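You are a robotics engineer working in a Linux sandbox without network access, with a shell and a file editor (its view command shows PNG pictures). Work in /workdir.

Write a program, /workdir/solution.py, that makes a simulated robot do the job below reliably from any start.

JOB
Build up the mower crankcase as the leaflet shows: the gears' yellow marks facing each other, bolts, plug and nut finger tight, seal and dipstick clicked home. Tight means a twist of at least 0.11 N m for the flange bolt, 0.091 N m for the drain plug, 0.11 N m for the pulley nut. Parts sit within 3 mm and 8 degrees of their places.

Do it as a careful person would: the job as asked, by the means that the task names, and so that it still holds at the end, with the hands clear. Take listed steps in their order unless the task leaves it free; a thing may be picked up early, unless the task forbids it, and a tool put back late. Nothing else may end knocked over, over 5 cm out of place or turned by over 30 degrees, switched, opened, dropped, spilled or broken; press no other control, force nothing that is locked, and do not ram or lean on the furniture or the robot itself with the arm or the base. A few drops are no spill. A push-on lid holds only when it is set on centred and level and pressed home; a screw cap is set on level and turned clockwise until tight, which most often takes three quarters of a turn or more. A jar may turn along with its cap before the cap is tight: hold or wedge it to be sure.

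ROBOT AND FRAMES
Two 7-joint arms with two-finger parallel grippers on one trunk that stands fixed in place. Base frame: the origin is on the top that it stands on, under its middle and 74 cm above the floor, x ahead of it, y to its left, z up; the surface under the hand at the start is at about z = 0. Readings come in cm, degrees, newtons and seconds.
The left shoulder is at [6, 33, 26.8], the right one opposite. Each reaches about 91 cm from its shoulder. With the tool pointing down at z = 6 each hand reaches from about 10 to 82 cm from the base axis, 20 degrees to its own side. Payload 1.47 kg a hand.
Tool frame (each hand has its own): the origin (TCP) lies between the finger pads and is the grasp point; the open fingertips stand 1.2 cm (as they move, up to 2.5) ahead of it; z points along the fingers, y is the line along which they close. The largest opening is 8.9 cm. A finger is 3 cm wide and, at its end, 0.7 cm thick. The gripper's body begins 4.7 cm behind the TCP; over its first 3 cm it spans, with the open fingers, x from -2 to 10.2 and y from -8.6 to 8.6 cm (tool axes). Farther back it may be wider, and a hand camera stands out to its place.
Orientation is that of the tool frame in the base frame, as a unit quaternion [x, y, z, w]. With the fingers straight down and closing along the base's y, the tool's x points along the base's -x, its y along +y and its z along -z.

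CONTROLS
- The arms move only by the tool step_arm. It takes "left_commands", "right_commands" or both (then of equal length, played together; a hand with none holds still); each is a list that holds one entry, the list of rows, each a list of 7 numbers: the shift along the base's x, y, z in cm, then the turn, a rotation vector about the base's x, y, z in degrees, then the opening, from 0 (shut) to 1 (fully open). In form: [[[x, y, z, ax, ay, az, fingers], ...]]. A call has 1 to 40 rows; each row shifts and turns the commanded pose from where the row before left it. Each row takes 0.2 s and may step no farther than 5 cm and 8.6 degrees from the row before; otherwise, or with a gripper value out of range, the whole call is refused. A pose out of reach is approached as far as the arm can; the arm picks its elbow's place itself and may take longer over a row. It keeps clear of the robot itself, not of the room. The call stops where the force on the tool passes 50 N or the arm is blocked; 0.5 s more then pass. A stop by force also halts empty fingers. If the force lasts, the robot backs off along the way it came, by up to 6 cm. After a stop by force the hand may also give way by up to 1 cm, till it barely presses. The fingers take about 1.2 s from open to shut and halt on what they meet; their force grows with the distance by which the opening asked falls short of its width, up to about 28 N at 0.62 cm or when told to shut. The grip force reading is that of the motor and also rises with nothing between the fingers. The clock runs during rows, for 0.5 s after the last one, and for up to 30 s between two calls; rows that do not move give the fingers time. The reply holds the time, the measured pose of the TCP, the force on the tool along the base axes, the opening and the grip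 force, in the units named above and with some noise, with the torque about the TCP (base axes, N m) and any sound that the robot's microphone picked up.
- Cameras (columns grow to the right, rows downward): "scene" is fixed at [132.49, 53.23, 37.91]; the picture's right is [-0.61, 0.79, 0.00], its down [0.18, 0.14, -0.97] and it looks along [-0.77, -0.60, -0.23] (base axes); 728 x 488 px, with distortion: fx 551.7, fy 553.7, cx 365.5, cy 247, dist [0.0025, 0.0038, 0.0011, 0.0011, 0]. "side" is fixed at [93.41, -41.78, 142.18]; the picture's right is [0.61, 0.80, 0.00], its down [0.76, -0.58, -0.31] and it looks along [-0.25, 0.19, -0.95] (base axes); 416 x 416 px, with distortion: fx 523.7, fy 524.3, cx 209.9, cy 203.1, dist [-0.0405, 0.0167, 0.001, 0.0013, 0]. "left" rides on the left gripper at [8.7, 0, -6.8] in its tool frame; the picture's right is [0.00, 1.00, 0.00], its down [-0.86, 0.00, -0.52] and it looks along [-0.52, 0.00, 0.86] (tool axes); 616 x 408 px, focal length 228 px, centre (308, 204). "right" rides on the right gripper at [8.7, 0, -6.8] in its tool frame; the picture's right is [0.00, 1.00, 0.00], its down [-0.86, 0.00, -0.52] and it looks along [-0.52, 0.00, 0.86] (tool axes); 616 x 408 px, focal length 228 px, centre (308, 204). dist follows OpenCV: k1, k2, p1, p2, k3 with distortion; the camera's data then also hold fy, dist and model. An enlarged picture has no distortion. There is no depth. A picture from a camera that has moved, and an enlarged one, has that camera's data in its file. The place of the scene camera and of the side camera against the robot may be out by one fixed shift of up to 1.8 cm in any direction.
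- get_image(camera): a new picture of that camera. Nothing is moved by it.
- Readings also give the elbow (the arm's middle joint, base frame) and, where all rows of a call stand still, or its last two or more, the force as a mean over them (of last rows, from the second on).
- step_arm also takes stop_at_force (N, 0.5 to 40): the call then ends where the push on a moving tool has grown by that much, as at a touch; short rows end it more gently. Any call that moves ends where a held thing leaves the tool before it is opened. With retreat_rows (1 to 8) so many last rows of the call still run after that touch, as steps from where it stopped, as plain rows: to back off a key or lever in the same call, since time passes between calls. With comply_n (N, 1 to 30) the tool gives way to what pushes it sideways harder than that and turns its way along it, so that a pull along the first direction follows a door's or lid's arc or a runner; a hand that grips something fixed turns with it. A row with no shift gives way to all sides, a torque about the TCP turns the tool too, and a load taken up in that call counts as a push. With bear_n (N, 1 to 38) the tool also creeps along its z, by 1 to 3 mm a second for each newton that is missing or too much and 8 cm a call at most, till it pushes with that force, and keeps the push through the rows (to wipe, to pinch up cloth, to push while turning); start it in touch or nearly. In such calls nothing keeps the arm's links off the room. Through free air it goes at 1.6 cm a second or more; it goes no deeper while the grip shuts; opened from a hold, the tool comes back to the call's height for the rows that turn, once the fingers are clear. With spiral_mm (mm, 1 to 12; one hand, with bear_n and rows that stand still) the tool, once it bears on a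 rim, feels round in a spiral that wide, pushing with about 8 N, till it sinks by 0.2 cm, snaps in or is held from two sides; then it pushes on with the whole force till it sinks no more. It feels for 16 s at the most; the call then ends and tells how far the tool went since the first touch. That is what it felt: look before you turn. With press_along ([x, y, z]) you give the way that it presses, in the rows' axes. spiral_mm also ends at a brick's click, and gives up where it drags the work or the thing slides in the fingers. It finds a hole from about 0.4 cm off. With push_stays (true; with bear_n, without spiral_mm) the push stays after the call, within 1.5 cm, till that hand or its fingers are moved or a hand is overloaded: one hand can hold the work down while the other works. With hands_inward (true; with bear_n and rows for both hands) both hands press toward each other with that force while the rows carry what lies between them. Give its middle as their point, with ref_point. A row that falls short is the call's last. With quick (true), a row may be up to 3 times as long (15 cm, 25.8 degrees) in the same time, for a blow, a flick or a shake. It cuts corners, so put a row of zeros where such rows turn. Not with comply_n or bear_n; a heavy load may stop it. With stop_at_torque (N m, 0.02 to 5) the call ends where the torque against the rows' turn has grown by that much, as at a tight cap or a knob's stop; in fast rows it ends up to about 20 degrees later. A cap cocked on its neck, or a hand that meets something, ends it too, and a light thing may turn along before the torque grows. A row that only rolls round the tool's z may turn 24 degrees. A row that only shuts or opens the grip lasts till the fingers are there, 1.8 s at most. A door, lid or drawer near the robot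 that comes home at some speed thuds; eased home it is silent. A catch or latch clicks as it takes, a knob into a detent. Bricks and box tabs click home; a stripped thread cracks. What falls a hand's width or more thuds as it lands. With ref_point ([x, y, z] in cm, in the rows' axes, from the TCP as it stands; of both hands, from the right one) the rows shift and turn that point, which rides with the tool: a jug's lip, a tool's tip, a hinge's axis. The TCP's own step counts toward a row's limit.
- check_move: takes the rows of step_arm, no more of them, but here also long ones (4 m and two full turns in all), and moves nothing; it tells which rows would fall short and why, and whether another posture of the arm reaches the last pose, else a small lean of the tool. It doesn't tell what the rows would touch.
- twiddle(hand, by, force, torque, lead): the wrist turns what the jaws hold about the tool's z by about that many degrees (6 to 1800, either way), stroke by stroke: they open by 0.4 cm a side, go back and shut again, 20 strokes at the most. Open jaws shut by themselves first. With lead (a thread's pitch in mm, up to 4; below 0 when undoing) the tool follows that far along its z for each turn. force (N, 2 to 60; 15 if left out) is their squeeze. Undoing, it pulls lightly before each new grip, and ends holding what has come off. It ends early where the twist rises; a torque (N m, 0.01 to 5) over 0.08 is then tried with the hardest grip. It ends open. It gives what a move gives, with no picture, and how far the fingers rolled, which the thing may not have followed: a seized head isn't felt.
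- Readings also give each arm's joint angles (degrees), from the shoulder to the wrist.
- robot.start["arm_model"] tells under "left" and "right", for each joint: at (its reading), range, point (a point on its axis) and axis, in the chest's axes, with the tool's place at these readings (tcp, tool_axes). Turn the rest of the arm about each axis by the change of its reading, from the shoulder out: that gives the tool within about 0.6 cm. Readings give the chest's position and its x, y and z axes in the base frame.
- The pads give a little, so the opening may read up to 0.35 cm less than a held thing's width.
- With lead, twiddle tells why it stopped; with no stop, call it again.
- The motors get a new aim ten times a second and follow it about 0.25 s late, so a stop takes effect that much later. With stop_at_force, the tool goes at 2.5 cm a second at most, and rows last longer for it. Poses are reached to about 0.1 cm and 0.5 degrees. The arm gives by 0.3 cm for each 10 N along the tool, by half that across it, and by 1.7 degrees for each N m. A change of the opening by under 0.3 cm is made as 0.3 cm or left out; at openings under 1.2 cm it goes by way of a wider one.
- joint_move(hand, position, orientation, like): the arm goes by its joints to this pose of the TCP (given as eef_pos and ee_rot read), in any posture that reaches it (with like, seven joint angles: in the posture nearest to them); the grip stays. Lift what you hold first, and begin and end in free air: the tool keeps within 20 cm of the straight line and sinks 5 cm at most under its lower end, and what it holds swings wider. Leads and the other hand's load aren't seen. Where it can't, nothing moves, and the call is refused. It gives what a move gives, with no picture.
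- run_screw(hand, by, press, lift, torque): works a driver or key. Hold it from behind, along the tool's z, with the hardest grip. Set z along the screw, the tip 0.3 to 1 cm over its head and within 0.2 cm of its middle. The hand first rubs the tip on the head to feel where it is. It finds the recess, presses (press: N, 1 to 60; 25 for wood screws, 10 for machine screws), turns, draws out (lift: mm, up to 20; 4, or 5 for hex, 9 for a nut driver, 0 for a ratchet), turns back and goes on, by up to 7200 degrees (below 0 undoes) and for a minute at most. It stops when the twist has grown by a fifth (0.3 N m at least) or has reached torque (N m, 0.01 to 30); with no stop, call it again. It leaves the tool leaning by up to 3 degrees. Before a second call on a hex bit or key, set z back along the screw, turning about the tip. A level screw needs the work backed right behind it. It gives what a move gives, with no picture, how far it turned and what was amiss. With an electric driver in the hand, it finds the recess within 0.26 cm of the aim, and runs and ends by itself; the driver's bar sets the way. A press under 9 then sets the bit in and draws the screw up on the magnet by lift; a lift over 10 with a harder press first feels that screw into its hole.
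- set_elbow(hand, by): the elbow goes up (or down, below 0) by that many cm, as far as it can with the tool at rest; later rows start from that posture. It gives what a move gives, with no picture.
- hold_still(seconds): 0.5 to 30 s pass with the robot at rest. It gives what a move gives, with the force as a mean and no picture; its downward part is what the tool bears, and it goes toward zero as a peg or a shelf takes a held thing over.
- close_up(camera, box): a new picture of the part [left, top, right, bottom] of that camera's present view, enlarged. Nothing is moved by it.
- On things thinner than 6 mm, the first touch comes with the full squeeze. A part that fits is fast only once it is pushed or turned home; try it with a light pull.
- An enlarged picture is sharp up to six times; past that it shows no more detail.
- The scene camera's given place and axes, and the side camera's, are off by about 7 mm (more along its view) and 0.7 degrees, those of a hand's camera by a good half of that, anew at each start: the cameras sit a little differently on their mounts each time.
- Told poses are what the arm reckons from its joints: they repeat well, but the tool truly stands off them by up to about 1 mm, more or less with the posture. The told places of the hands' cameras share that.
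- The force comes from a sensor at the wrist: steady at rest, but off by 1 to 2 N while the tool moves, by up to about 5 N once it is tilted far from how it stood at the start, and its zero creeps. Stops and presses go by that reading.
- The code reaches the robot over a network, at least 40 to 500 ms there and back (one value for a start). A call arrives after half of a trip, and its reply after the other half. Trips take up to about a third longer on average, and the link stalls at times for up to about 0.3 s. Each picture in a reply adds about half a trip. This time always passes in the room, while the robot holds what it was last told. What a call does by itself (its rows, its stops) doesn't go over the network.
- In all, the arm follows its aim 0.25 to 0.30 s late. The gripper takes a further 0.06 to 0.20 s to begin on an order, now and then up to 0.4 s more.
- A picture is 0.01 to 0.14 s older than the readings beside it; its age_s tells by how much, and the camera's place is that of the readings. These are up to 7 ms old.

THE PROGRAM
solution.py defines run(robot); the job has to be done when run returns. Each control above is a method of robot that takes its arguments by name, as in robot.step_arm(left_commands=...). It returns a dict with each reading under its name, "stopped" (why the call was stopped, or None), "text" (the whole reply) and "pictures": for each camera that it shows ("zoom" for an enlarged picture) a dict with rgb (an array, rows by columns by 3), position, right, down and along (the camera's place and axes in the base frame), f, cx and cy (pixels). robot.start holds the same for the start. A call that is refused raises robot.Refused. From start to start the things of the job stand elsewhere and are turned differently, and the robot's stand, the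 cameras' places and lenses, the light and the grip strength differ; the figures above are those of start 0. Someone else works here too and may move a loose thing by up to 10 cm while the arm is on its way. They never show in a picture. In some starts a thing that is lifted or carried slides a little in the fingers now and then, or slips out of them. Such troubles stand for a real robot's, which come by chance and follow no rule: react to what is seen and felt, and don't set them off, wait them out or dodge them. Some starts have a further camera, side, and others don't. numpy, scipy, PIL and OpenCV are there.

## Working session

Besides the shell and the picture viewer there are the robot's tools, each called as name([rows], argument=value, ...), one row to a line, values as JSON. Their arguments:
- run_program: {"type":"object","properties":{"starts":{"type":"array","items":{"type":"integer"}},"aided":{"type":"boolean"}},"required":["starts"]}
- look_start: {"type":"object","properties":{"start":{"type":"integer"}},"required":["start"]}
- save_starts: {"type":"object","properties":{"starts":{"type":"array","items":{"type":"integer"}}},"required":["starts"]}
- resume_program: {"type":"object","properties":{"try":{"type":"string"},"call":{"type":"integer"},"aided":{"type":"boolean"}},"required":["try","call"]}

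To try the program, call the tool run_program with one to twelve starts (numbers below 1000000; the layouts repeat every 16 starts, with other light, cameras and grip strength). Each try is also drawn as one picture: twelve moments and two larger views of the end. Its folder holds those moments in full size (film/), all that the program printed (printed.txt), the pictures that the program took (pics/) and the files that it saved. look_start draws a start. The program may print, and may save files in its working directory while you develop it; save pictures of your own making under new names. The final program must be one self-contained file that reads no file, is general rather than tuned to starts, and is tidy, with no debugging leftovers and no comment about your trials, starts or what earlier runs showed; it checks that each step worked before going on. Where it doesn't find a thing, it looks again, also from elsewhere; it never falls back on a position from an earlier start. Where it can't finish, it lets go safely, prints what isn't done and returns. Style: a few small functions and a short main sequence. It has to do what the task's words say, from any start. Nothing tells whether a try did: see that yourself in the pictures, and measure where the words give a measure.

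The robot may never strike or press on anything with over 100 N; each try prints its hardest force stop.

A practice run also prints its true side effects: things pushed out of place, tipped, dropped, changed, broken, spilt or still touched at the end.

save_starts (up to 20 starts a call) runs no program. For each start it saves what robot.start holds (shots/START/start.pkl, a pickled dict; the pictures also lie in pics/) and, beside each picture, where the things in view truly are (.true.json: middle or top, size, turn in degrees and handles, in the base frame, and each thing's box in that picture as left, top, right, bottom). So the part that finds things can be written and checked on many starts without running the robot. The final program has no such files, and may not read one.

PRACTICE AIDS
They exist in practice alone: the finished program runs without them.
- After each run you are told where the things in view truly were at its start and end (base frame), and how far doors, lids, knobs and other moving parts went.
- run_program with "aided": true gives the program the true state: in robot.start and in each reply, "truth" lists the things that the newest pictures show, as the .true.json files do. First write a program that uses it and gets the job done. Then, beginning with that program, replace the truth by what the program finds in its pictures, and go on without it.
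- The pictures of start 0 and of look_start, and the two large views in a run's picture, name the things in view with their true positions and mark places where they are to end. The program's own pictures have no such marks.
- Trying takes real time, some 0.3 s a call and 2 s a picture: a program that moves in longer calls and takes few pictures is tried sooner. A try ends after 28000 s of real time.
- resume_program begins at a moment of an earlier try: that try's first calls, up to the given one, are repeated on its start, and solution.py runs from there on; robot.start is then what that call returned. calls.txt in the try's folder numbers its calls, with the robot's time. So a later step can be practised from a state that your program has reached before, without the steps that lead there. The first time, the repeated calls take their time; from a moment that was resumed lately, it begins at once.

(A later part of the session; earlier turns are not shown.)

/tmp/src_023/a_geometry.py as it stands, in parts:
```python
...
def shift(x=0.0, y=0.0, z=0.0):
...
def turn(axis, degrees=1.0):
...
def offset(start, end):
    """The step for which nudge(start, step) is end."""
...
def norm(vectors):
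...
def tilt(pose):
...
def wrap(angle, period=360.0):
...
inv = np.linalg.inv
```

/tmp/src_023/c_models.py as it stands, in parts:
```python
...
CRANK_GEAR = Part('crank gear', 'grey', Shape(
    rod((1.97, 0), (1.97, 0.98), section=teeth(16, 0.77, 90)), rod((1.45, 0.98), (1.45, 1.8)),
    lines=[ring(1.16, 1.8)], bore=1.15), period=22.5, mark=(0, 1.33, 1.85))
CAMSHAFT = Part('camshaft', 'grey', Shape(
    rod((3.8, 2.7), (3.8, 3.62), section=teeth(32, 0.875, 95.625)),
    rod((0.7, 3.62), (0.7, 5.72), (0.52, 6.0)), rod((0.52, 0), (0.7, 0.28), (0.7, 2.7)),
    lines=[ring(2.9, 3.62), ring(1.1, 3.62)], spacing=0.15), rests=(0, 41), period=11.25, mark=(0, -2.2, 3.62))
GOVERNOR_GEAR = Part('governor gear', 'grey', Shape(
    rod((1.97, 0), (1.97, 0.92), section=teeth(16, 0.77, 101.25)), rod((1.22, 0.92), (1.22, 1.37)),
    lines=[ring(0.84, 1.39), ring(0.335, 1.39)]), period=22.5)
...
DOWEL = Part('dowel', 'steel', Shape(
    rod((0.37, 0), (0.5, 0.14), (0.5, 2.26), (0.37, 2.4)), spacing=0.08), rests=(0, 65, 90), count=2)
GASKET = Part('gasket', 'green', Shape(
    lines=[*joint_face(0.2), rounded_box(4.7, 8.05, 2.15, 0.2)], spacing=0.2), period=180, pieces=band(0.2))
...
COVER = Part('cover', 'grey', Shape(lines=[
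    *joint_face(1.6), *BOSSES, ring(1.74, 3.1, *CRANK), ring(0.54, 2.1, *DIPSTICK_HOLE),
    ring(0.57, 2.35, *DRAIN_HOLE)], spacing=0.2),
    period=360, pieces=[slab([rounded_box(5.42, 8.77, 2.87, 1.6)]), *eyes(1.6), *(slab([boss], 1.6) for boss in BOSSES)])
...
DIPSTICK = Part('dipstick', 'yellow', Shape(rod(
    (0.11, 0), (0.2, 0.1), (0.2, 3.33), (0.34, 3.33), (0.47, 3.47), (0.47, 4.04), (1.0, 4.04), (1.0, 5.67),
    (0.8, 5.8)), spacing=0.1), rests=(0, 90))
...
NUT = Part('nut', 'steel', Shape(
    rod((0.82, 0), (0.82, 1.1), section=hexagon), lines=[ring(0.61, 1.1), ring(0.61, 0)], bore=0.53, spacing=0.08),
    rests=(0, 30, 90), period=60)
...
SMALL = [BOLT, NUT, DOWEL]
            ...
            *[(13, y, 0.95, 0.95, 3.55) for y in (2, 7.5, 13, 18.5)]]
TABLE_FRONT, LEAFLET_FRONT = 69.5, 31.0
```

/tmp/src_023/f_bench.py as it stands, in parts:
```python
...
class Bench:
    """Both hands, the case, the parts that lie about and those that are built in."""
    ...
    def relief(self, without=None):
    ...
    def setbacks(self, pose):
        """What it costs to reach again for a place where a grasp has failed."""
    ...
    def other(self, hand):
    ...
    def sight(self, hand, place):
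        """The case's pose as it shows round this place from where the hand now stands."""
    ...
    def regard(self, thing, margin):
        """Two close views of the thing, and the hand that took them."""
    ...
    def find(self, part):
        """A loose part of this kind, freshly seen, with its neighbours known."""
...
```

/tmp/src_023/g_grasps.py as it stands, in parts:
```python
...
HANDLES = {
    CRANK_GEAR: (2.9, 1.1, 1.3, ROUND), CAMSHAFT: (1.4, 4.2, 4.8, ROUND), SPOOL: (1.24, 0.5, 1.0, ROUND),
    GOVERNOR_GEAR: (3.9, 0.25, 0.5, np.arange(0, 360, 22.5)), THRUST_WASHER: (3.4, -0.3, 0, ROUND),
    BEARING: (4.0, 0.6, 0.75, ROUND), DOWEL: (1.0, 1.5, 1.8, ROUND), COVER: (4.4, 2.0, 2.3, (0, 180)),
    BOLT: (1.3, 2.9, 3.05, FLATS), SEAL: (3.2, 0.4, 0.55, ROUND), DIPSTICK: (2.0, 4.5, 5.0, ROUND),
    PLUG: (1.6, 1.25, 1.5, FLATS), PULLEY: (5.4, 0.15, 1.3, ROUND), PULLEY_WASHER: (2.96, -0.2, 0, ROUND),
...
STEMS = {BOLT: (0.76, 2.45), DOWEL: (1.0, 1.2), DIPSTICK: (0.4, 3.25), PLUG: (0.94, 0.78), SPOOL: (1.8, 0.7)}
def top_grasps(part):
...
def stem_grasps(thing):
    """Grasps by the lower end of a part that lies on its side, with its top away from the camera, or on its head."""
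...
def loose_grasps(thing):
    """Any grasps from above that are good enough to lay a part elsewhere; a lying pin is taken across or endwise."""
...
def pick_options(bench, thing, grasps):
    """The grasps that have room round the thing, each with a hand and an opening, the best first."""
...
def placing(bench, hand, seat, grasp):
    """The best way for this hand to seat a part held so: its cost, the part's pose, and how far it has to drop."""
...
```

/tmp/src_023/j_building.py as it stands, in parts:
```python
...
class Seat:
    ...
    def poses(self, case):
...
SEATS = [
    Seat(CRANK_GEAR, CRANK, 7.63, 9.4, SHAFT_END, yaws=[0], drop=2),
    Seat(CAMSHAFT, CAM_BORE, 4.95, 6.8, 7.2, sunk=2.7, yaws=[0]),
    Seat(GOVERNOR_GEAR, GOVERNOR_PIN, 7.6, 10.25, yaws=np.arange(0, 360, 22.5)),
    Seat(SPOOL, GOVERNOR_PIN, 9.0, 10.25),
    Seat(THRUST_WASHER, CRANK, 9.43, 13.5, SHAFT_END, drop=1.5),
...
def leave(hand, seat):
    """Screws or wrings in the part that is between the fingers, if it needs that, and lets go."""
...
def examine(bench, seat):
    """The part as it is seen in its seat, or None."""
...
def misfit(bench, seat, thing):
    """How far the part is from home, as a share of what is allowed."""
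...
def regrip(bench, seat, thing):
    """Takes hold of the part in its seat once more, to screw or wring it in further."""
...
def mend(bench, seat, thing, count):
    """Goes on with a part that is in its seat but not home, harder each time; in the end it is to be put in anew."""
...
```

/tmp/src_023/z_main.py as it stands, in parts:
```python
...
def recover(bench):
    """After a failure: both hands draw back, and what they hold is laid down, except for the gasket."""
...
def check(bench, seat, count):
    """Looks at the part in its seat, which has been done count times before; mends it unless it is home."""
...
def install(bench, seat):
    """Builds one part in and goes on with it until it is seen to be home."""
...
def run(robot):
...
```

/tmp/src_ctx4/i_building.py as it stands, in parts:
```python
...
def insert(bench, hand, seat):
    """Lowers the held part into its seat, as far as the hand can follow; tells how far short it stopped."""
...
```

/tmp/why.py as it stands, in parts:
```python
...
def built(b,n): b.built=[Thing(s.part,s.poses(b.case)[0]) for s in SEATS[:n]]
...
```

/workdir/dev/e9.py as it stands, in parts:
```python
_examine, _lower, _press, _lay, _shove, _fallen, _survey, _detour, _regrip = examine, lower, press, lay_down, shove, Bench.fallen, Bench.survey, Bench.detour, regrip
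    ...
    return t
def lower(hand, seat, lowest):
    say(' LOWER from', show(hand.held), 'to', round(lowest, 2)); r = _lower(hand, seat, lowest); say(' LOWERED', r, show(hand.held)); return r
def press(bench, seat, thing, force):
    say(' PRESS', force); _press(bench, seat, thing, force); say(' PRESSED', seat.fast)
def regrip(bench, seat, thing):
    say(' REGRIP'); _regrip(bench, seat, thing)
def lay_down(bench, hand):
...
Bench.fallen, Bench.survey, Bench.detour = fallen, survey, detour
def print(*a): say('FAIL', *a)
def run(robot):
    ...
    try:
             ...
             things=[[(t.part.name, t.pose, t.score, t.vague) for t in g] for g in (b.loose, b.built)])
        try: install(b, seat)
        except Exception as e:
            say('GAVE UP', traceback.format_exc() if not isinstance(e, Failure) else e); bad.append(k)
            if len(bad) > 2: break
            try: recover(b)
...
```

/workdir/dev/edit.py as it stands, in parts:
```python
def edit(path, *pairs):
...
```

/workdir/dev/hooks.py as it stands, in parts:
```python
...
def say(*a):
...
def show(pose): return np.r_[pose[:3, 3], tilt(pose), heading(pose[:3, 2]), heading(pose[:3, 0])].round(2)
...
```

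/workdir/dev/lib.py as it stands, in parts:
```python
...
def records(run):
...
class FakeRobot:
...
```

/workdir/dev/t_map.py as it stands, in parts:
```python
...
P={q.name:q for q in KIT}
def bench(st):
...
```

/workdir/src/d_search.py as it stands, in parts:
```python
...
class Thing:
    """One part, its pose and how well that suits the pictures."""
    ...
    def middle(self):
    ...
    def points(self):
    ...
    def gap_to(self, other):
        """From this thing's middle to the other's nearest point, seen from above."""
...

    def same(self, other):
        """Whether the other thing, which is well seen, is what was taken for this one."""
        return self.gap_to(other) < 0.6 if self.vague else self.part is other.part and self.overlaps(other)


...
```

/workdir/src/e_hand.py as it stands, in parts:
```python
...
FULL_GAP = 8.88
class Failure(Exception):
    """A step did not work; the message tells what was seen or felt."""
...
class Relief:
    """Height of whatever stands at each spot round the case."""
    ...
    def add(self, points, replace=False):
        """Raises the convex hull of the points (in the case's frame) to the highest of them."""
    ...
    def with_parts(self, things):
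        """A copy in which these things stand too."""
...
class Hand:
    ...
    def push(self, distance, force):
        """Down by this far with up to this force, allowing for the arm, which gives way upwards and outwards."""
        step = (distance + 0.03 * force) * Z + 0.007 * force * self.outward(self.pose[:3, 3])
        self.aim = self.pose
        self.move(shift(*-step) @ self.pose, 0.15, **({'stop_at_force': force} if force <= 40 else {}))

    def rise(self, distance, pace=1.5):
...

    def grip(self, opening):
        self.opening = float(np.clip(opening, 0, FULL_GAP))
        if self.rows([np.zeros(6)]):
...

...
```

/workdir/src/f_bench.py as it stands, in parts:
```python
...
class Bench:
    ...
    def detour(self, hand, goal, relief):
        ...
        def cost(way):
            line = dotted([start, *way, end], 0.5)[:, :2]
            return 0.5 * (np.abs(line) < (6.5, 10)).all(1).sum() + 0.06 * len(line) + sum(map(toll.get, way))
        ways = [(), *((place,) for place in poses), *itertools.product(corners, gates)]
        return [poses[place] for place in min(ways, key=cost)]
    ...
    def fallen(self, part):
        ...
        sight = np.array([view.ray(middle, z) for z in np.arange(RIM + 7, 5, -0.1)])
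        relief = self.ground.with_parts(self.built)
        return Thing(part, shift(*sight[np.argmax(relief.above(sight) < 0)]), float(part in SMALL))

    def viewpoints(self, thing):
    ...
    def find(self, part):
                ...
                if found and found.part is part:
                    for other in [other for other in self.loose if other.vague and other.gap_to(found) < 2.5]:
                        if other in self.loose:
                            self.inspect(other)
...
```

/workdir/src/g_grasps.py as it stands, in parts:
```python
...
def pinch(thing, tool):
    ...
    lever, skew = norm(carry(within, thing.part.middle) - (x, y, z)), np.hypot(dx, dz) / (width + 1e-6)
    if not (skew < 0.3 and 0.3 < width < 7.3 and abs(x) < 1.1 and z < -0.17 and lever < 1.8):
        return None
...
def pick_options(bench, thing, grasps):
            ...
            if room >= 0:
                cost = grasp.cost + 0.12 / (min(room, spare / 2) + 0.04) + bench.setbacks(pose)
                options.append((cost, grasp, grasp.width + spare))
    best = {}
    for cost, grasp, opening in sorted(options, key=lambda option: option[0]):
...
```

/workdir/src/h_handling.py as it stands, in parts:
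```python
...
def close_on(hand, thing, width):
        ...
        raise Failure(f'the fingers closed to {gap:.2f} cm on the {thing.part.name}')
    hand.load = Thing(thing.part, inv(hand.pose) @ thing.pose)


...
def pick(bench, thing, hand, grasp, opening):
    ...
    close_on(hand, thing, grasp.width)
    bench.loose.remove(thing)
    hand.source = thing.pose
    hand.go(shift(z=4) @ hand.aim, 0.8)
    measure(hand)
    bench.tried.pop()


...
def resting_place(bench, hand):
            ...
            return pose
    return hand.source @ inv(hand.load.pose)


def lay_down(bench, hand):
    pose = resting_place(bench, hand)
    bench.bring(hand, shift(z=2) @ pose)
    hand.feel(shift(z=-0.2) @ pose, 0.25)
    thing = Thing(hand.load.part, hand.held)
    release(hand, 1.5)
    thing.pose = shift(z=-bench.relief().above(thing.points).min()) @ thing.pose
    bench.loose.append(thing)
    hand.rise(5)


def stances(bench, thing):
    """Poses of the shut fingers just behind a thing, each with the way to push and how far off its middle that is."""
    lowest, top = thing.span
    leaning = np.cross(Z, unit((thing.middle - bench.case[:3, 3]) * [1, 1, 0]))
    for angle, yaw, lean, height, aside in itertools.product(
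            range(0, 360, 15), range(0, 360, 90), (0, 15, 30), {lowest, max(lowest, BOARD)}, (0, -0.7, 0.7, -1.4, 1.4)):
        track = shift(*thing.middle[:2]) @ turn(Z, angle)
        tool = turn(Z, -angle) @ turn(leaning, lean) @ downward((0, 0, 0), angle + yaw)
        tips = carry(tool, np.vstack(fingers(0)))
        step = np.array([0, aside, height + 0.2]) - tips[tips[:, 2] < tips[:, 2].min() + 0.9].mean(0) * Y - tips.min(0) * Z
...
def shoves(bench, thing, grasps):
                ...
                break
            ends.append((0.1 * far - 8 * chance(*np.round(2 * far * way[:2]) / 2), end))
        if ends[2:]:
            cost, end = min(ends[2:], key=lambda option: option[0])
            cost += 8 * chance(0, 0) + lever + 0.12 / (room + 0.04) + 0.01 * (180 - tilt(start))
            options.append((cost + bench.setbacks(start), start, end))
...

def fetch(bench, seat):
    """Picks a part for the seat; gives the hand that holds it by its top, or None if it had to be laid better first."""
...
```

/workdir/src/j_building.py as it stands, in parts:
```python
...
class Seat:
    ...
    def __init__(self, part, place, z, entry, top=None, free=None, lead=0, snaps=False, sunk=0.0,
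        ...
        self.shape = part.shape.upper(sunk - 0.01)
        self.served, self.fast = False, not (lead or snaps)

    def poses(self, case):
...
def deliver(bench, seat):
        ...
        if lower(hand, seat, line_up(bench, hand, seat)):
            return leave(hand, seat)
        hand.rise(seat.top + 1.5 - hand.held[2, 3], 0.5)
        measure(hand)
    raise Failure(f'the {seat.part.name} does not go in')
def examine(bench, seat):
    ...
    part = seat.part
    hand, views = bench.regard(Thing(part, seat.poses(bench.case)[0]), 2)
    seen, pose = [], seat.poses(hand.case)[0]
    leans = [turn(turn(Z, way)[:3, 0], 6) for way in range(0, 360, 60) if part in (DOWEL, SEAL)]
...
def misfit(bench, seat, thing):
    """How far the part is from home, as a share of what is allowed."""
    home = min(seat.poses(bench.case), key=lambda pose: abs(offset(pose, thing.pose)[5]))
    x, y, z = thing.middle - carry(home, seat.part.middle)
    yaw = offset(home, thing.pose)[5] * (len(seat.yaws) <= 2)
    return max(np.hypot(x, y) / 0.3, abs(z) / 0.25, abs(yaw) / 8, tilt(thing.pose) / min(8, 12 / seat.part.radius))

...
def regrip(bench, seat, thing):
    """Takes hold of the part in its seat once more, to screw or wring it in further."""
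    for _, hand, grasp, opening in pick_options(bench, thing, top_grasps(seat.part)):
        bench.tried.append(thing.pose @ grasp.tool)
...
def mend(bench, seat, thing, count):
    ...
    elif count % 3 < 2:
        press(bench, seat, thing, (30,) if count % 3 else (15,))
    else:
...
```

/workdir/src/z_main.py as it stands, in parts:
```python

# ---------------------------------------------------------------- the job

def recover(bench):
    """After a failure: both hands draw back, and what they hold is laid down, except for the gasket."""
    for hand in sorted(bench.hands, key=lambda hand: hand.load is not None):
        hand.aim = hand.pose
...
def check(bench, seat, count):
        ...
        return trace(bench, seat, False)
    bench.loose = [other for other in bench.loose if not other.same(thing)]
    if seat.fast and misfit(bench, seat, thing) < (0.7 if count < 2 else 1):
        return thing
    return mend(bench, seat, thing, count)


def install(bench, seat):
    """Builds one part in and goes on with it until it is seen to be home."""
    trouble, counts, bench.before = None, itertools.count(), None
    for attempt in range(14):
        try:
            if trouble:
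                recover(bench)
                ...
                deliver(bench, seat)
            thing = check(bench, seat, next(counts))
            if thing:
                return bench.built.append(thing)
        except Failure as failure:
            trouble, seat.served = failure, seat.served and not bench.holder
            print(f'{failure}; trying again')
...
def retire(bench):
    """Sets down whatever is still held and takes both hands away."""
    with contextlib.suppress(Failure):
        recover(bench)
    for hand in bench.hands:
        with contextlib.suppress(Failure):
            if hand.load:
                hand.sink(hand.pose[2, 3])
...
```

```bash
cd /workdir; cat dev/hooks.py; cat dev/t_map.py; cat dev/log.py
```

```text
# ================================================================ DEV HOOKS
import pickle, sys, time, traceback
np.set_printoptions(precision=2, suppress=True, linewidth=200)
_print = print
def say(*a):
    with open('out.txt', 'a') as f: _print(*a, file=f)
def show(pose): return np.r_[pose[:3, 3], tilt(pose), heading(pose[:3, 2]), heading(pose[:3, 0])].round(2)
def who(skip=2):
    f, names = sys._getframe(skip), []
    while f and len(names) < 5 and f.f_code.co_name != 'run':
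        names.append(f.f_code.co_name); f = f.f_back
    return '<'.join(n for n in names if n not in ('rows', 'move', '<listcomp>', '<genexpr>'))
COUNT = dict(wall=time.time(), call=0, view=0, fit=0, tag='')
_call, _look, _fit = Hand.call, Hand.look, fit
def call(self, control, **a):
    COUNT['call'] += 1
    try: r = _call(self, control, **a)
    except Slip as e:
        say(f"  #{COUNT['call']} t={self.readings['time_s']:.0f} {self.name[0]} {control} {who()} p={self.reading('eef_pos')} stopped SLIP {e} {'thud' in self.readings['text']}"); raise
    except Refusal as e:
        COUNT['call'] -= 1; say('  REFUSED', control, e, self.reading('eef_pos'), self.reading('joint angles'), {k: np.round(v, 2).tolist() for k, v in a.items() if k in ('position', 'orientation', 'like')}); raise
    if control not in ('close_up', 'get_image'):
        o = {k: v for k, v in a.items() if not k.endswith('commands') and k not in ('hand', 'position', 'orientation', 'like')}
        n = [len(v[0]) for k, v in a.items() if k.endswith('commands')]
        extra = ' '.join(l for l in r['text'].split('\n') if not l.startswith(('left_', 'right_', 'time_s', 'chest')) and 'joints allow' not in l)
        say(f"  #{COUNT['call']} t={r['time_s']:.0f} {self.name[0]} {control}{n or ''} {o or ''} {who()} p={self.reading('eef_pos')} f={self.reading('ft_force')} g={self.gap} j={self.reading('joint angles')[[0,1,2,6]].round()} w={time.time()-COUNT['wall']:.0f} {extra[:400]}")
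    return r
def look(self, *a, **k):
    v = _look(self, *a, **k); v.number = COUNT['view']; COUNT['view'] += 1
    with open('views.pkl', 'ab') as f:
        pickle.dump(dict(kind='view', number=v.number, png=cv2.imencode('.png', v.rgb)[1], f=v.f, centre=v.centre, pose=v.pose, tool=self.pose, gap=self.gap,
                         hand=self.name, case=self.case, wood=self.wood, blind=cv2.imencode('.png', v.blind)[1], who=who(), tag=COUNT['tag'], call=COUNT['call']), f)
    say(f'  view {v.number} {who()} f={v.f:.0f}')
    return v
def keep(**k):
    with open('views.pkl', 'ab') as f: pickle.dump(k, f)
_go = Hand.go
def go(self, *a, **k):
    _go(self, *a, **k)
    if k.get('rest', 1): say('     off', offset(self.aim, self.pose))
Hand.call, Hand.look, Hand.go = call, look, go
def fit(shape, pose, views, spread, *a, **k):
    r = _fit(shape, pose, views, spread, *a, **k)
    w = who()
    if not w.startswith(('candidates', 'calibrate', 'hunt', 'level')):
        name = next((p.name for p in KIT if p.shape.solids is shape.solids), 'case')
        keep(kind='fit', name=name, start=pose, pose=r[0], score=r[1], views=[v.number for v in views], who=w)
        about = a[0] if a and a[0] is not None else np.eye(4)
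        d = offset(pose, r[0])
        say(f'  fit {name} v{views[0].number} {w.split("<")[0]} s={r[1]:.2f} d={np.r_[d[:3] @ about[:3, :3], d[3:] @ about[:3, :3]]} -> {show(r[0])}')
    return r
_inspect, _pick = Bench.inspect, pick
def inspect(self, thing):
    r = _inspect(self, thing)
    say(f' inspect {thing.part.name}{"?" * thing.vague} {show(thing.pose)} ->', r and (r.part.name, show(r.pose), round(r.score, 2)))
    if r: keep(kind='fit', name=r.part.name, start=thing.pose, pose=r.pose, score=r.score, views=[COUNT['view'] - 2, COUNT['view'] - 1], who='inspect')
    return r
def pick(bench, thing, hand, grasp, opening):
    T = thing.pose @ grasp.tool
    say(f' pick {thing.part.name} {hand.name} tool {show(T)} in part {show(grasp.tool)} width {grasp.width:.2f} opening {opening:.2f} cost {grasp.cost:.2f} j {hand.joints_for(T).round()}')
    return _pick(bench, thing, hand, grasp, opening)
Bench.inspect = inspect
def pictures_back(robot):
    robot.start.setdefault('pictures', {})
    for n in ('left', 'right'):
        if n not in robot.start['pictures']: robot.start['pictures'][n] = dict(cx=308., cy=204., f=robot.get_image(camera=n)['pictures'][n]['f'], rgb=np.zeros((408, 616, 3)))
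import sys; sys.path.insert(0,'/workdir/dev')
from lib import *
P={q.name:q for q in KIT}
def bench(st):
    b=Bench(FakeRobot(st)); K=shift(49.5,case_y(st)); b.case=K; b.ground=Relief(K)
    for h in b.hands: h.case=K
    b.loose=[Thing(P[n],p,s) for n,p,s,v in pickle.load(open(f'/workdir/data/loose{st}.pkl','rb'))]
    return b
def picture(b,box=(2,22,-14,26),scale=2):
    h=b.relief().height; x0,x1,y0,y1=[int((v-c)/.1) for v,c in zip(box,np.repeat(Relief.CORNER,2))]
    im=cv2.applyColorMap(np.uint8(np.clip(h[x0:x1,y0:y1]/5,0,1)*255),cv2.COLORMAP_TURBO)
    return cv2.resize(im,None,fx=scale,fy=scale,interpolation=cv2.INTER_NEAREST)
if __name__=='__main__':
    ims=[]
    for st in map(int,sys.argv[1:]):
        im=picture(bench(st)); cv2.putText(im,str(st),(5,25),0,.8,(255,255,255),2); ims.append(im)
    cv2.imwrite('/tmp/m.png',np.vstack([np.hstack(ims[k:k+2]) for k in range(0,len(ims),2)]))
import sys,re
# usage: log.py RUN [step ...] [-v]  condensed log
args=[a for a in sys.argv[1:] if not a.startswith('-')]; v='-v' in sys.argv
L=open(f'/workdir/runs/{args[0]}/out.txt').read().split('\n'); step=prev=None
for l in L:
    if l.startswith('STEP'): step=l.split()[1]
    if args[1:] and step not in args[1:]: continue
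    if step is None and not l.startswith(('FAIL','Trace')): continue
    if l.startswith(('  view','    ','  File','During','Traceback')) and not (l.startswith('     off') and '-o' in sys.argv) or not l: continue
    if l.startswith('  #') and ('travel' in l or 'inspect' in l) and 'stopped' not in l and '-t' not in sys.argv: continue
    l=re.sub(r'stops so far: \d+, the hardest at \d+ N','',l).replace('(the readings are from after the stop); the commanded pose is now the measured one','')
    if not v and l.startswith('  #') and not re.search('stop|click|sound|thud|crack|spiral|bear|twiddle',l.replace("'stop_at_force'",'')): continue
    if l.startswith('  fit') and '-f' not in sys.argv: continue
    if l.startswith('  fit') and l.split(' s=')[0]==prev and '-ff' not in sys.argv: continue
    prev=l.split(' s=')[0]
    l=l.replace('np.float64','').replace('array','').replace("the force on the tool changed by as much as was asked; the commanded pose now lies on the row's line, as far along as the tool got",'TOUCH').replace("'press_along': [0, 0, -1]",'').replace(' hand)',')').replace('stopped in row','row')
    l=re.sub(r'\s+',' ',l).replace('[ ','[').replace(' ]',']').replace('step_arm','').replace("{'stop_at_force': 6}",'')
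    l=re.sub(r'(\w+)(<\w+)(<\w+)*',r'\1\2',l)
    print(l[:int(next((a[2:] for a in sys.argv if a.startswith('-w')),260))])
```

```bash
cd /workdir; rm -rf /tmp/src_024; cp -r src /tmp/src_024; cat > /tmp/p1.py <<'EOF'
import sys; sys.path.insert(0,'/workdir/dev')
from edit import edit
edit('src/e_hand.py',
("""        step = (distance + 0.03 * force) * Z + 0.007 * force * self.outward(self.pose[:3, 3])
        self.aim = self.pose
        self.move(shift(*-step) @ self.pose, 0.15, **({'stop_at_force': force} if force <= 40 else {}))
""",
"""        outward, self.aim = self.outward(self.pose[:3, 3]), self.pose
        legs = distance * Z + force * (0.03 * Z + 0.007 * outward), force * (0.04 * Z + 0.014 * outward)
        rows = [row for leg in legs for row in strides(shift(*leg), shift(), 0.15)]
        self.rows(rows + [np.zeros(6)], **({'stop_at_force': force} if force <= 40 else {}))
"""),
("""    def grip(self, opening):
""",
"""    def twist(self, degrees):
        \"\"\"Turns the held part about its own axis.\"\"\"
        self.go(self.aim @ self.load.pose @ turn(Z, degrees) @ inv(self.load.pose))

    def grip(self, opening):
"""))
edit('src/d_search.py',
("""    def same(self, other):
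""",
"""    def crowds(self, other):
        \"\"\"Whether this thing is small and so near to the other that it may be in the fingers' way.\"\"\"
        return (self is not other and self.part not in (GASKET, COVER) and self.on_case == other.on_case
                and norm(self.points[::7, None, :2] - other.points[::7, :2]).min() < 2)

    def same(self, other):
"""))
edit('src/f_bench.py',
("""            return 0.5 * (np.abs(line) < (6.5, 10)).all(1).sum() + 0.06 * len(line) + sum(map(toll.get, way))
""",
"""            risk = sum(weight * (np.abs(line - box[:2]) < box[2:]).all(1).sum() for *box, weight in PITFALLS)
            return risk + 0.06 * len(line) + sum(map(toll.get, way))
"""),
("""        \"\"\"Poses on the way to the goal that keep a held part from passing over more of the case than it must.\"\"\"""",
 """        \"\"\"Poses on the way to the goal that keep a held part off the places where a fall would be worst.\"\"\""""),
("""        relief = self.ground.with_parts(self.built)
        return Thing(part, shift(*sight[np.argmax(relief.above(sight) < 0)]), float(part in SMALL))
""",
"""        hits = sight[self.ground.with_parts(self.built).above(sight) < 0]
        return Thing(part, shift(*hits[0]), float(part in SMALL)) if len(hits) else None
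"""),
("""                    for other in [other for other in self.loose if other.vague and other.gap_to(found) < 2.5]:
""",
"""                    for other in [other for other in self.loose if other.crowds(found)]:
"""))
edit('src/c_models.py',
("""TABLE_FRONT, LEAFLET_FRONT""",
"""# Where a fallen part is hard to get back: middle x, middle y, half length, half width, and how hard.
PITFALLS = [(0, 0, 6.5, 10, 0.5), (10.75, 4.5, 4.25, 15.5, 0.3), (-9.2, -1.85, 3.2, 3.6, 0.15)]
TABLE_FRONT, LEAFLET_FRONT"""))
edit('src/g_grasps.py', ("0.3 < width < 7.3", "0.3 < width < 7.7"),
("""                cost = grasp.cost + 0.12 / (min(room, spare / 2) + 0.04) + bench.setbacks(pose)
                options.append((cost, grasp, grasp.width + spare))
""",
"""                cost = grasp.cost + 0.12 / (min(room, spare / 2) + 0.04) + bench.setbacks(pose)
                options.append((cost, grasp, min(grasp.width + spare, FULL_GAP)))
"""))
edit('src/h_handling.py',
("""    hand.load = Thing(thing.part, inv(hand.pose) @ thing.pose)
""",
"""    hand.load, hand.source = Thing(thing.part, inv(hand.pose) @ thing.pose), thing.pose
"""),
("""    bench.loose.remove(thing)
    hand.source = thing.pose
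    hand.go(shift(z=4) @ hand.aim, 0.8)
    measure(hand)
    bench.tried.pop()
""",
"""    bench.loose = [other for other in bench.loose
                   if other is not thing and (other.part is not thing.part or thing.part.count > 1)]
    hand.go(shift(z=4) @ hand.aim, 0.8)
    measure(hand)
    bench.tried.pop()
    return hand
"""),
("""            ends.append((0.1 * far - 8 * chance(*np.round(2 * far * way[:2]) / 2), end))
""",
"""            ends.append((0.1 * far - 12 * chance(*np.round(2 * far * way[:2]) / 2), end))
"""),
("""            cost += 8 * chance(0, 0) + lever""", """            cost += 12 * chance(0, 0) + lever"""))
s=open('/workdir/src/h_handling.py').read()
s=s[:s.index('def fetch(')]+'''def hand_over(bench, *how):
    return pass_on(bench, pick(bench, *how))


def lay_aside(bench, *how):
    lay_down(bench, pick(bench, *how))


def ways_to_get(bench, seat, thing):
    """What can be done next to get the thing to its seat, as cost, action and arguments; detours only if need be."""
    part, ways = thing.part, []
    if tilt(thing.pose) < 48:
        options = pick_options(bench, thing, top_grasps(part))[:160 // len(seat.yaws)]
        ways = [(cost + placing(bench, hand, seat, grasp)[0] - 2.5, pick, thing, hand, grasp, opening)
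                for cost, hand, grasp, opening in options]
    elif part in STEMS:
        takers = [hand for hand in bench.hands if placing(bench, hand, seat, next(top_grasps(part)))[0] < np.inf]
        ways = [(cost, hand_over, thing, hand, *how) for cost, hand, *how
                in pick_options(bench, thing, stem_grasps(thing)) if bench.other(hand) in takers]
    grasps = list(loose_grasps(thing)) if all(way[0] > 2.5 for way in ways) else []
    ways += [(cost + 1.5, lay_aside, thing, *how) for cost, *how in pick_options(bench, thing, grasps)]
    if all(way[0] > 4.5 for way in ways):
        ways += [(cost + 3.5, lay_aside, other, *how) for other in bench.loose if other.crowds(thing)
                 for cost, *how in pick_options(bench, other, loose_grasps(other))]
        if grasps and part is not COVER:
            ways += [(cost + 5.5, shove, thing, *how) for cost, *how in shoves(bench, thing, grasps)]
    return ways


def fetch(bench, seat):
    """Picks a part for the seat; gives the hand that holds it by its top, or None if things had to be moved first."""
    thing = bench.find(seat.part)
    if thing.part in (DOWEL, NUT) and tilt(thing.pose) > 90:
        thing.pose = thing.pose @ thing.part.flip
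    cost, action, *how = min(ways_to_get(bench, seat, thing), key=lambda way: way[0], default=(np.inf, None))
    if cost == np.inf:
        bench.tried.append(thing.pose)
        raise Failure(f'the fingers have no room at the {thing.part.name}')
    return action(bench, *how)
'''
open('/workdir/src/h_handling.py','w').write(s)
edit('src/j_building.py',
("""        self.served, self.fast = False, not (lead or snaps)
""",
"""        self.served, self.fast, self.occupant = False, not (lead or snaps), None
"""),
("""def lower(hand, seat, lowest):
    \"\"\"Takes the held part down, feeling round where it stands on a rim; tells whether it got there.\"\"\"
    for force in (5, 6, 12):
        beyond = 0.03 * force if lowest == seat.free else 0
        hand.sink(max(hand.held[2, 3] - lowest, 0) + beyond, force)
""",
"""def mesh(hand, seat, lowest):
    \"\"\"Lifts, turns and lowers a gear whose teeth stand on those of its mate, until they pass between them.\"\"\"
    for share in (0.2, -0.4, 0.6, -0.8, 0.9):
        if lowest + 0.4 < hand.held[2, 3] < seat.entry - 0.6:
            hand.rise(0.6, 0.3)
            hand.twist(share * seat.part.period)
            hand.sink(hand.held[2, 3] - lowest + 0.1, 5)


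def lower(hand, seat, lowest):
    \"\"\"Takes the held part down, feeling round where it stands on a rim; tells whether it got there.\"\"\"
    for force in (5, 6, 12):
        beyond = 0.03 * force if lowest == seat.free else 0
        hand.sink(max(hand.held[2, 3] - lowest, 0) + beyond, force)
        if seat.part in (CAMSHAFT, GOVERNOR_GEAR):
            mesh(hand, seat, lowest)
"""),
("""    hand, views = bench.regard(Thing(part, seat.poses(bench.case)[0]), 2)
""",
"""    hand, views = bench.regard(seat.occupant or Thing(part, seat.poses(bench.case)[0]), 2)
"""),
("""    \"\"\"How far the part is from home, as a share of what is allowed.\"\"\"
""",
"""    \"\"\"How far the part is from home, as a share of what is allowed; the turn of a marked gear is judged apart.\"\"\"
"""),
("""* (len(seat.yaws) <= 2)
""", """* (len(seat.yaws) <= 2 and not seat.part.mark)
"""),
("""    \"\"\"Takes hold of the part in its seat once more, to screw or wring it in further.\"\"\"
""",
"""    \"\"\"Brings open fingers round the part in its seat once more; gives their hand.\"\"\"
"""),
("""        return leave(hand, seat)
    raise Failure(f'the fingers have no room at the {seat.part.name}')
""",
"""        return hand
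    raise Failure(f'the fingers have no room at the {seat.part.name}')


def retime(bench, seat, cam, limit):
    \"\"\"Whether the yellow marks face each other; if they do not, the camshaft is meshed anew and turned.\"\"\"
    crank = examine(bench, SEATS[0])
    if crank is None:
        raise Failure('the crank gear is not seen in its place')
    crank_yaw, cam_yaw = (offset(bench.case, gear.pose)[5] for gear in (crank, cam))
    if max(abs(crank_yaw), abs(cam_yaw)) < limit:
        return True
    hand = regrip(bench, seat, cam)
    close_on(hand, Thing(CAMSHAFT, hand.case @ inv(bench.case) @ cam.pose), HANDLES[CAMSHAFT][0])
    skipped = round((crank_yaw + 2 * cam_yaw) / CRANK_GEAR.period)
    if skipped:
        hand.rise(1.2, 0.3)
        hand.twist(-skipped * CAMSHAFT.period)
        lower(hand, seat, seat.free)
    hand.twist(wrap(crank_yaw + 2 * cam_yaw, CRANK_GEAR.period) / 4 - offset(hand.case, hand.held)[5])
    leave(hand, seat)
    return False
"""),
("""        regrip(bench, seat, thing)
    elif seat.snaps""", """        leave(regrip(bench, seat, thing), seat)
    elif seat.snaps"""),
("(30,) if count % 3 else (15,)", "(15,) if count % 3 else (8,)"))
edit('src/z_main.py',
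("""    if seat.fast and misfit(bench, seat, thing) < (0.7 if count < 2 else 1):
        return thing
    return mend(bench, seat, thing, count)
""",
"""    share = 0.7 if count < 2 else 1
    if not (seat.fast and misfit(bench, seat, thing) < share):
        return mend(bench, seat, thing, count)
    return thing if seat.part is not CAMSHAFT or retime(bench, seat, thing, 8 * share) else None
"""),
("""    trouble, counts, bench.before = None, itertools.count(), None
""",
"""    bench.built = [thing for thing in bench.built if thing is not seat.occupant]
    trouble, counts, seat.occupant, bench.before = None, itertools.count(), None, None
"""),
("""            thing = check(bench, seat, next(counts))
            if thing:
                return bench.built.append(thing)
        except Failure as failure:
""",
"""            seat.occupant = check(bench, seat, next(counts))
            if seat.occupant:
                return bench.built.append(seat.occupant)
        except TROUBLES as failure:
"""),
("""    with contextlib.suppress(Failure):
        recover(bench)
    for hand in bench.hands:
        with contextlib.suppress(Failure):
""","""    with contextlib.suppress(*TROUBLES):
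        recover(bench)
    for hand in bench.hands:
        with contextlib.suppress(*TROUBLES):
"""),
("""            install(bench, seat)
    except Failure as failure:
        print(f'Stopped: {failure}. Not done:', ', '.join(seat.part.name for seat in SEATS[len(bench.built):]))
""",
"""            install(bench, seat)
            if seat.part is GOVERNOR_GEAR:  # meshing it may have turned the marked gears
                install(bench, SEATS[1])
    except TROUBLES as failure:
        print(f'Stopped: {failure}. Not done:', ', '.join(seat.part.name for seat in SEATS if not seat.occupant))
"""),
("""# ---------------------------------------------------------------- the job
""",
"""# ---------------------------------------------------------------- the job

TROUBLES = Failure, ValueError, cv2.error  # the last two arise where a picture shows too little to work on

"""))
edit('dev/e9.py',
("say(' REGRIP'); _regrip(bench, seat, thing)","say(' REGRIP'); return _regrip(bench, seat, thing)"),
("        try: install(b, seat)\n","        try:\n            install(b, seat)\n            if seat.part is GOVERNOR_GEAR: install(b, SEATS[1])\n"),
("def print(*a): say('FAIL', *a)","def print(*a): say('FAIL', *a, traceback.format_exc() if sys.exc_info()[0] and not issubclass(sys.exc_info()[0], Failure) else '')"))
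EOF
python3 /tmp/p1.py && python3 dev/build.py dev/fp.py dev/e9.py && python3 dev/mock.py 3; grep -c "inspect" runs/mock/out.txt; grep FAIL runs/mock/out.txt
```

```text
2096 lines
bad [] last 19
135
FAIL cpu 39.889292449 robot s 2191.0000000000114 
```

```bash
cd /workdir; cat > /tmp/hard.py <<'EOF'
import sys; sys.path.insert(0,'/workdir/dev')
from t_map import *
exec(open('/workdir/src/j_building.py').read())
def state(run,step):
    st=int(run.split('start')[1]); R=records(run); r=[r for r in R if r['kind']=='state' and r['step']==step][0]
    b=Bench(FakeRobot(st)); b.case=r['case']; b.ground=Relief(b.case)
    for h,(cam,case,wood,aim,op) in zip(b.hands,r['hands']): h.camera,h.case,h.wood=cam,case,wood
    b.loose,b.built=[[Thing(P[n],p,s) for n,p,s,v in g] for g in r['things']]
    return b,R
def report(b,seat,t):
    t0=time.process_time(); W=sorted(ways_to_get(b,seat,t),key=lambda w:w[0])
    seen=set()
    for w in W:
        k=(w[1].__name__,id(w[2]))
        if k not in seen and w[0]<np.inf:
            seen.add(k); print('   ',round(w[0],2),w[1].__name__,w[2].part.name,w[3].name, show(w[2].pose@w[4].tool) if w[1] is not shove else (show(w[4]),(w[5]-w[4])[:2,3].round(1)), getattr(w[4],'width',''))
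    print('   cpu',round(time.process_time()-t0,1))
if __name__=='__main__':
    b,R=state('023_start37',13)
    for t in b.loose: print(t.part.name,show(t.pose),t.middle.round(1))
    I=[r for r in R if r['kind']=='fit' and r['who']=='inspect' and r['name']=='bolt']
    for r in I[-12:]: print(show(r['pose']))
    b,R=state('023_start47',1)
    I=[r for r in R if r['kind']=='fit' and r['who']=='inspect' and r['name']=='camshaft']
    for r in I: print(show(r['pose']))
EOF
python3 /tmp/hard.py
```

```text
pulley [ 54.074  25.712   0.956   0.57   56.754 110.011] [54.1 25.7  2. ]
pulley washer [54.495 32.999  1.206  2.59  16.142 -0.053] [54.5 33.   1.4]
drain plug [60.311 28.57   1.097  3.164 -7.922 83.669] [60.4 28.6  2.1]
dipstick [ 65.095  10.781   2.03   92.342 169.467 -10.469] [62.2 11.3  1.9]
seal [ 51.649  42.229   1.153  28.904 -60.307 -59.966] [51.8 42.   1.6]
nut [  61.904   37.842    0.923    2.749  163.011 -128.   ] [61.9 37.8  1.5]
bolt [ 59.319  10.295   1.374  78.425 -66.505  21.155] [60.   8.6  1.7]
[ 59.426  10.674   1.279  78.311 -71.543  -8.475]
[ 59.384  10.665   1.398  78.191 -71.487 -12.167]
[ 59.379  10.637   1.353  78.253 -71.43  -12.101]
[ 59.331  10.82    1.379  78.612 -71.341 -12.256]
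[ 59.313  10.846   1.367  78.267 -71.484 -11.426]
[ 59.335  10.86    1.325  78.458 -71.343 -11.236]
[ 59.328  10.79    1.425  77.961 -71.504 -12.528]
[ 59.375  10.804   1.43   78.318 -71.368 -12.119]
[ 59.355  10.817   1.364  78.381 -71.445 -12.198]
[ 59.345  10.818   1.339  78.31  -71.393 -11.953]
[ 59.323  10.833   1.378  78.484 -71.323 -11.78 ]
[ 59.351  10.858   1.343  78.369 -71.434 -10.19 ]
[ 59.015 -34.982   1.284   0.    -97.457   0.006]
[ 59.903  -8.553   1.125  35.853 144.171  -1.067]
[ 59.074  -8.133   1.222  23.32  140.16   -4.256]
[ 59.074  -8.144   1.258  23.316 140.178  -4.166]
[ 59.073  -8.149   1.202  23.288 140.164  -4.249]
[ 59.051  -8.098   1.194  23.088 140.319  -4.362]
[ 59.073  -8.12    1.218  23.278 140.441  -4.278]
[ 59.077  -8.134   1.208  23.243 140.269  -4.241]
[ 59.074  -8.147   1.229  23.317 139.911  -4.275]
[ 59.069  -8.12    1.233  23.261 140.325  -4.239]
[ 59.07   -8.132   1.243  23.222 140.046  -4.216]
[ 59.486  -8.212   0.971  28.642 145.388  -3.481]
[ 59.053  -8.135   1.258  23.267 139.954  -4.265]
[ 59.059  -8.146   1.257  23.237 139.735  -4.317]
```

```bash
cd /workdir; cat > /tmp/hard2.py <<'EOF'
import sys; sys.path.insert(0,'/tmp')
from hard import *
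b,R=state('023_start37',13)
t=b.loose[-1]; print('bolt'); report(b,SEATS[13],t)
t.pose=[r for r in R if r['kind']=='fit' and r['who']=='inspect' and r['name']=='bolt'][-1]['pose']; report(b,SEATS[13],t)
b.loose=[o for o in b.loose if o.part is not DIPSTICK]; print('no dipstick'); report(b,SEATS[13],t)
b,R=state('023_start47',1)
t=[o for o in b.loose if o.part is CAMSHAFT][0]
I=[r for r in R if r['kind']=='fit' and r['who']=='inspect' and r['name']=='camshaft']
for k in (1,2,-1):
    t.pose=I[k]['pose']; print('cam',show(inv(b.case)@t.pose),[o.part.name for o in b.loose if o.crowds(t)]); report(b,SEATS[1],t)
EOF
python3 /tmp/hard2.py
```

```text
bolt
    4.49 lay_aside dipstick left [  62.382   12.099    3.298  180.      87.075 -100.533] 5.817142492253449
    6.71 shove bolt left (array([  59.821,    5.267,    4.027,  150.   , -140.541,   11.749]), array([-0.3,  1.3])) 
   cpu 4.0
    4.58 lay_aside dipstick left [  62.455   12.493    3.298  180.    -103.486   79.467] 5.816848091261197
   cpu 4.2
no dipstick
    2.26 hand_over bolt left [ 60.046  10.229   4.164 168.429 163.987 105.473] 0.76
   cpu 0.4
cam [ 10.398   1.457   1.125  35.853 144.19   -1.048] ['bolt', 'bolt']
   cpu 3.9
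cam [  9.569   1.877   1.222  23.32  140.179  -4.237] ['bolt', 'bolt']
   cpu 3.8
cam [  9.554   1.865   1.257  23.237 139.754  -4.298] ['bolt', 'bolt']
   cpu 3.9
```

```bash
cd /workdir; python3 dev/log.py 023_start47 1 -w200 | head -40; cat dev/views.py
```

```text
STEP 1 camshaft call 99 t 165.3
 inspect camshaft [58.99 -34.96 1.2 0.38 -43.09 -0.01] -> ('camshaft', ([59.02, -34.98, 1.28, 0. , -97.46, 0.01]), (0.79))
 pick camshaft right tool [59.02 -34.98 7.98 180. 82.54 45.01] in part [0. 0. 6.7 180. -135. 45.] width 1.40 opening 2.80 cost 0.00 j [-2. 22. 0. 113. 0. 44. -47.]
 detour [[9.5, -25.0, 8.2], [9.0, 3.5, 13.1], [0.0, 3.5, 11.1]]
 #120 t=196 r joint_move swing<travel p=[58.53 -6.48 16.88] stopped SLIP the camshaft slipped out of the fingers True
FAIL the camshaft slipped out of the fingers; trying again
 FALLEN camshaft [4.72 0.26 16.48]
 SURVEY camshaft[5,0] cover[-10,34] gasket[-8,-27] pulley[6,25] seal[4,40] governor[-2,-40] pulley w[5,33] governor[12,-17] thrust w[5,-17] dipstick[0,18] camshaft[9,3] bearing[3,-37] drain pl[19,35] 
 inspect camshaft [60.27 -8.03 1.24 37.23 158.95 -2.01] -> ('camshaft', ([59.9 , -8.55, 1.12, 35.85, 144.17, -1.07]), (0.35))
 inspect bolt? [62.84 -5.23 0. 0. 0. 0.] -> ('bolt', ([64.08, -7.75, 1.32, 78.19, 115.78, -167.83]), (0.51))
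FAIL the fingers have no room at the camshaft; trying again
 FALLEN camshaft [4.74 0.27 16.48]
 SURVEY camshaft[5,0] camshaft[5,0] cover[-10,34] gasket[-8,-27] pulley[6,25] pulley w[5,33] seal[4,40] governor[13,-16] thrust w[5,-17] governor[-2,-40] drain pl[19,35] dipstick[0,18] bearing[3,-37] 
 inspect camshaft [54.22 -9.75 16.48 0. 0. 0.] -> None
 inspect camshaft [54.24 -9.74 16.48 0. 0. 0.] -> None
 inspect camshaft [59.43 -8.7 0.53 30.74 140.57 0.55] -> ('camshaft', ([59.07, -8.13, 1.22, 23.32, 140.16, -4.26]), (0.42))
 inspect bolt? [62.75 -5.08 0. 0. 0. 0.] -> ('bolt', ([64.09, -7.77, 1.42, 77.77, 115.65, -168.67]), (0.5))
FAIL the fingers have no room at the camshaft; trying again
 inspect camshaft [59.07 -8.13 1.22 23.32 140.16 -4.26] -> ('camshaft', ([59.07, -8.14, 1.26, 23.32, 140.18, -4.17]), (0.46))
FAIL the fingers have no room at the camshaft; trying again
 inspect camshaft [59.07 -8.14 1.26 23.32 140.18 -4.17] -> ('camshaft', ([59.07, -8.15, 1.2 , 23.29, 140.16, -4.25]), (0.45))
FAIL the fingers have no room at the camshaft; trying again
 FALLEN camshaft [4.85 1.28 16.48]
 SURVEY camshaft[5,1] cover[-10,34] gasket[-8,-27] pulley[6,25] seal[4,40] pulley w[5,33] governor[12,-16] thrust w[5,-17] governor[-2,-40] drain pl[19,35] dipstick[0,18] camshaft[9,2] bearing[3,-37] 
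 inspect camshaft [54.36 -8.73 16.48 0. 0. 0.] -> None
 inspect camshaft [59.96 -8.51 0.79 35.07 148.79 0.64] -> None
 SURVEY cover[-10,34] gasket[-8,-27] pulley[6,25] seal[4,40] governor[-2,-40] pulley w[5,33] governor[12,-17] thrust w[5,-17] dipstick[0,18] camshaft[9,3] bearing[3,-37] drain pl[19,35] bolt?[-8,-7] b
 FALLEN camshaft [4.68 0.1 16.48]
 inspect camshaft [54.18 -9.91 16.48 0. 0. 0.] -> None
 inspect camshaft [59.58 -8.22 1.41 31.76 145.83 -1.57] -> ('camshaft', ([59.05, -8.1 , 1.19, 23.09, 140.32, -4.36]), (0.47))
 inspect bolt? [62.81 -5.13 0. 0. 0. 0.] -> ('bolt', ([64.08, -7.73, 1.34, 78.01, 115.8 , -167.77]), (0.5))
FAIL the fingers have no room at the camshaft; trying again
 inspect camshaft [59.05 -8.1 1.19 23.09 140.32 -4.36] -> ('camshaft', ([59.07, -8.12, 1.22, 23.28, 140.44, -4.28]), (0.46))
FAIL the fingers have no room at the camshaft; trying again
 inspect camshaft [59.07 -8.12 1.22 23.28 140.44 -4.28] -> ('camshaft', ([59.08, -8.13, 1.21, 23.24, 140.27, -4.24]), (0.46))
FAIL the fingers have no room at the camshaft; trying again
 FALLEN camshaft [4.96 0.21 16.48]
 SURVEY camshaft[5,0] cover[-10,34] gasket[-8,-27] pulley[6,25] pulley w[5,33] seal[4,40] governor[13,-16] governor[-2,-40] thrust w[5,-16] drain pl[19,35] dipstick[0,18] camshaft[9,2] bearing[3,-37] 
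 inspect camshaft [54.46 -9.8 16.48 0. 0. 0.] -> None
 inspect camshaft [59.36 -8.69 0.58 29.73 139.85 -0.04] -> ('camshaft', ([59.07, -8.15, 1.23, 23.32, 139.91, -4.28]), (0.42))
import sys; sys.path.insert(0,'/workdir/dev')
from lib import *
# views.py cols width RUN:n,n,.. ...  (n with trailing '-' = no overlay)
PARTS={p.name:p.shape for p in KIT}; PARTS['case']=CASE
cols,w=int(sys.argv[1]),int(sys.argv[2]); ims=[]; labels=[]
for a in sys.argv[3:]:
    run,ns=a.split(':'); R=records(run)
    for n in ns.split(','):
        k=int(n.rstrip('-')); v=toview([r for r in R if r['kind']=='view' and r['number']==k][0])
        F=[r for r in R if r['kind']=='fit' and k in r['views']]
        items=[] if n.endswith('-') or not F else [(lambda f:(PARTS[f['name']],f['pose']))(max(F,key=lambda f:f['score']))]
        ims.append(fitbox(draw(v,items,2 if w>700 else 1),w,w)); labels.append(f'{run.split("start")[1]}:{k} {v.who.split("<")[0]}')
montage(ims,cols,'/tmp/m.png',labels=labels)
```

```bash
cd /workdir; python3 - <<'EOF'
import sys; sys.path.insert(0,'dev')
from lib import *
R=records('023_start47')
I=[r for r in R if r['kind']=='fit' and r['who']=='inspect' and r['name']=='camshaft']
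print([r['views'] for r in I])
EOF
python3 dev/views.py 2 700 023_start47:$(python3 - <<'EOF'
import sys; sys.path.insert(0,'dev')
from lib import *
R=records('023_start47')
I=[r for r in R if r['kind']=='fit' and r['who']=='inspect' and r['name']=='camshaft']
print(','.join(f'{v}' for v in I[3]['views']))
EOF
)
```

```text
[[27, 28], [40, 41], [57, 58], [61, 62], [63, 64], [89, 90], [93, 94], [95, 96], [108, 109], [112, 113], [114, 115], [140, 141], [144, 145], [146, 147]]
```

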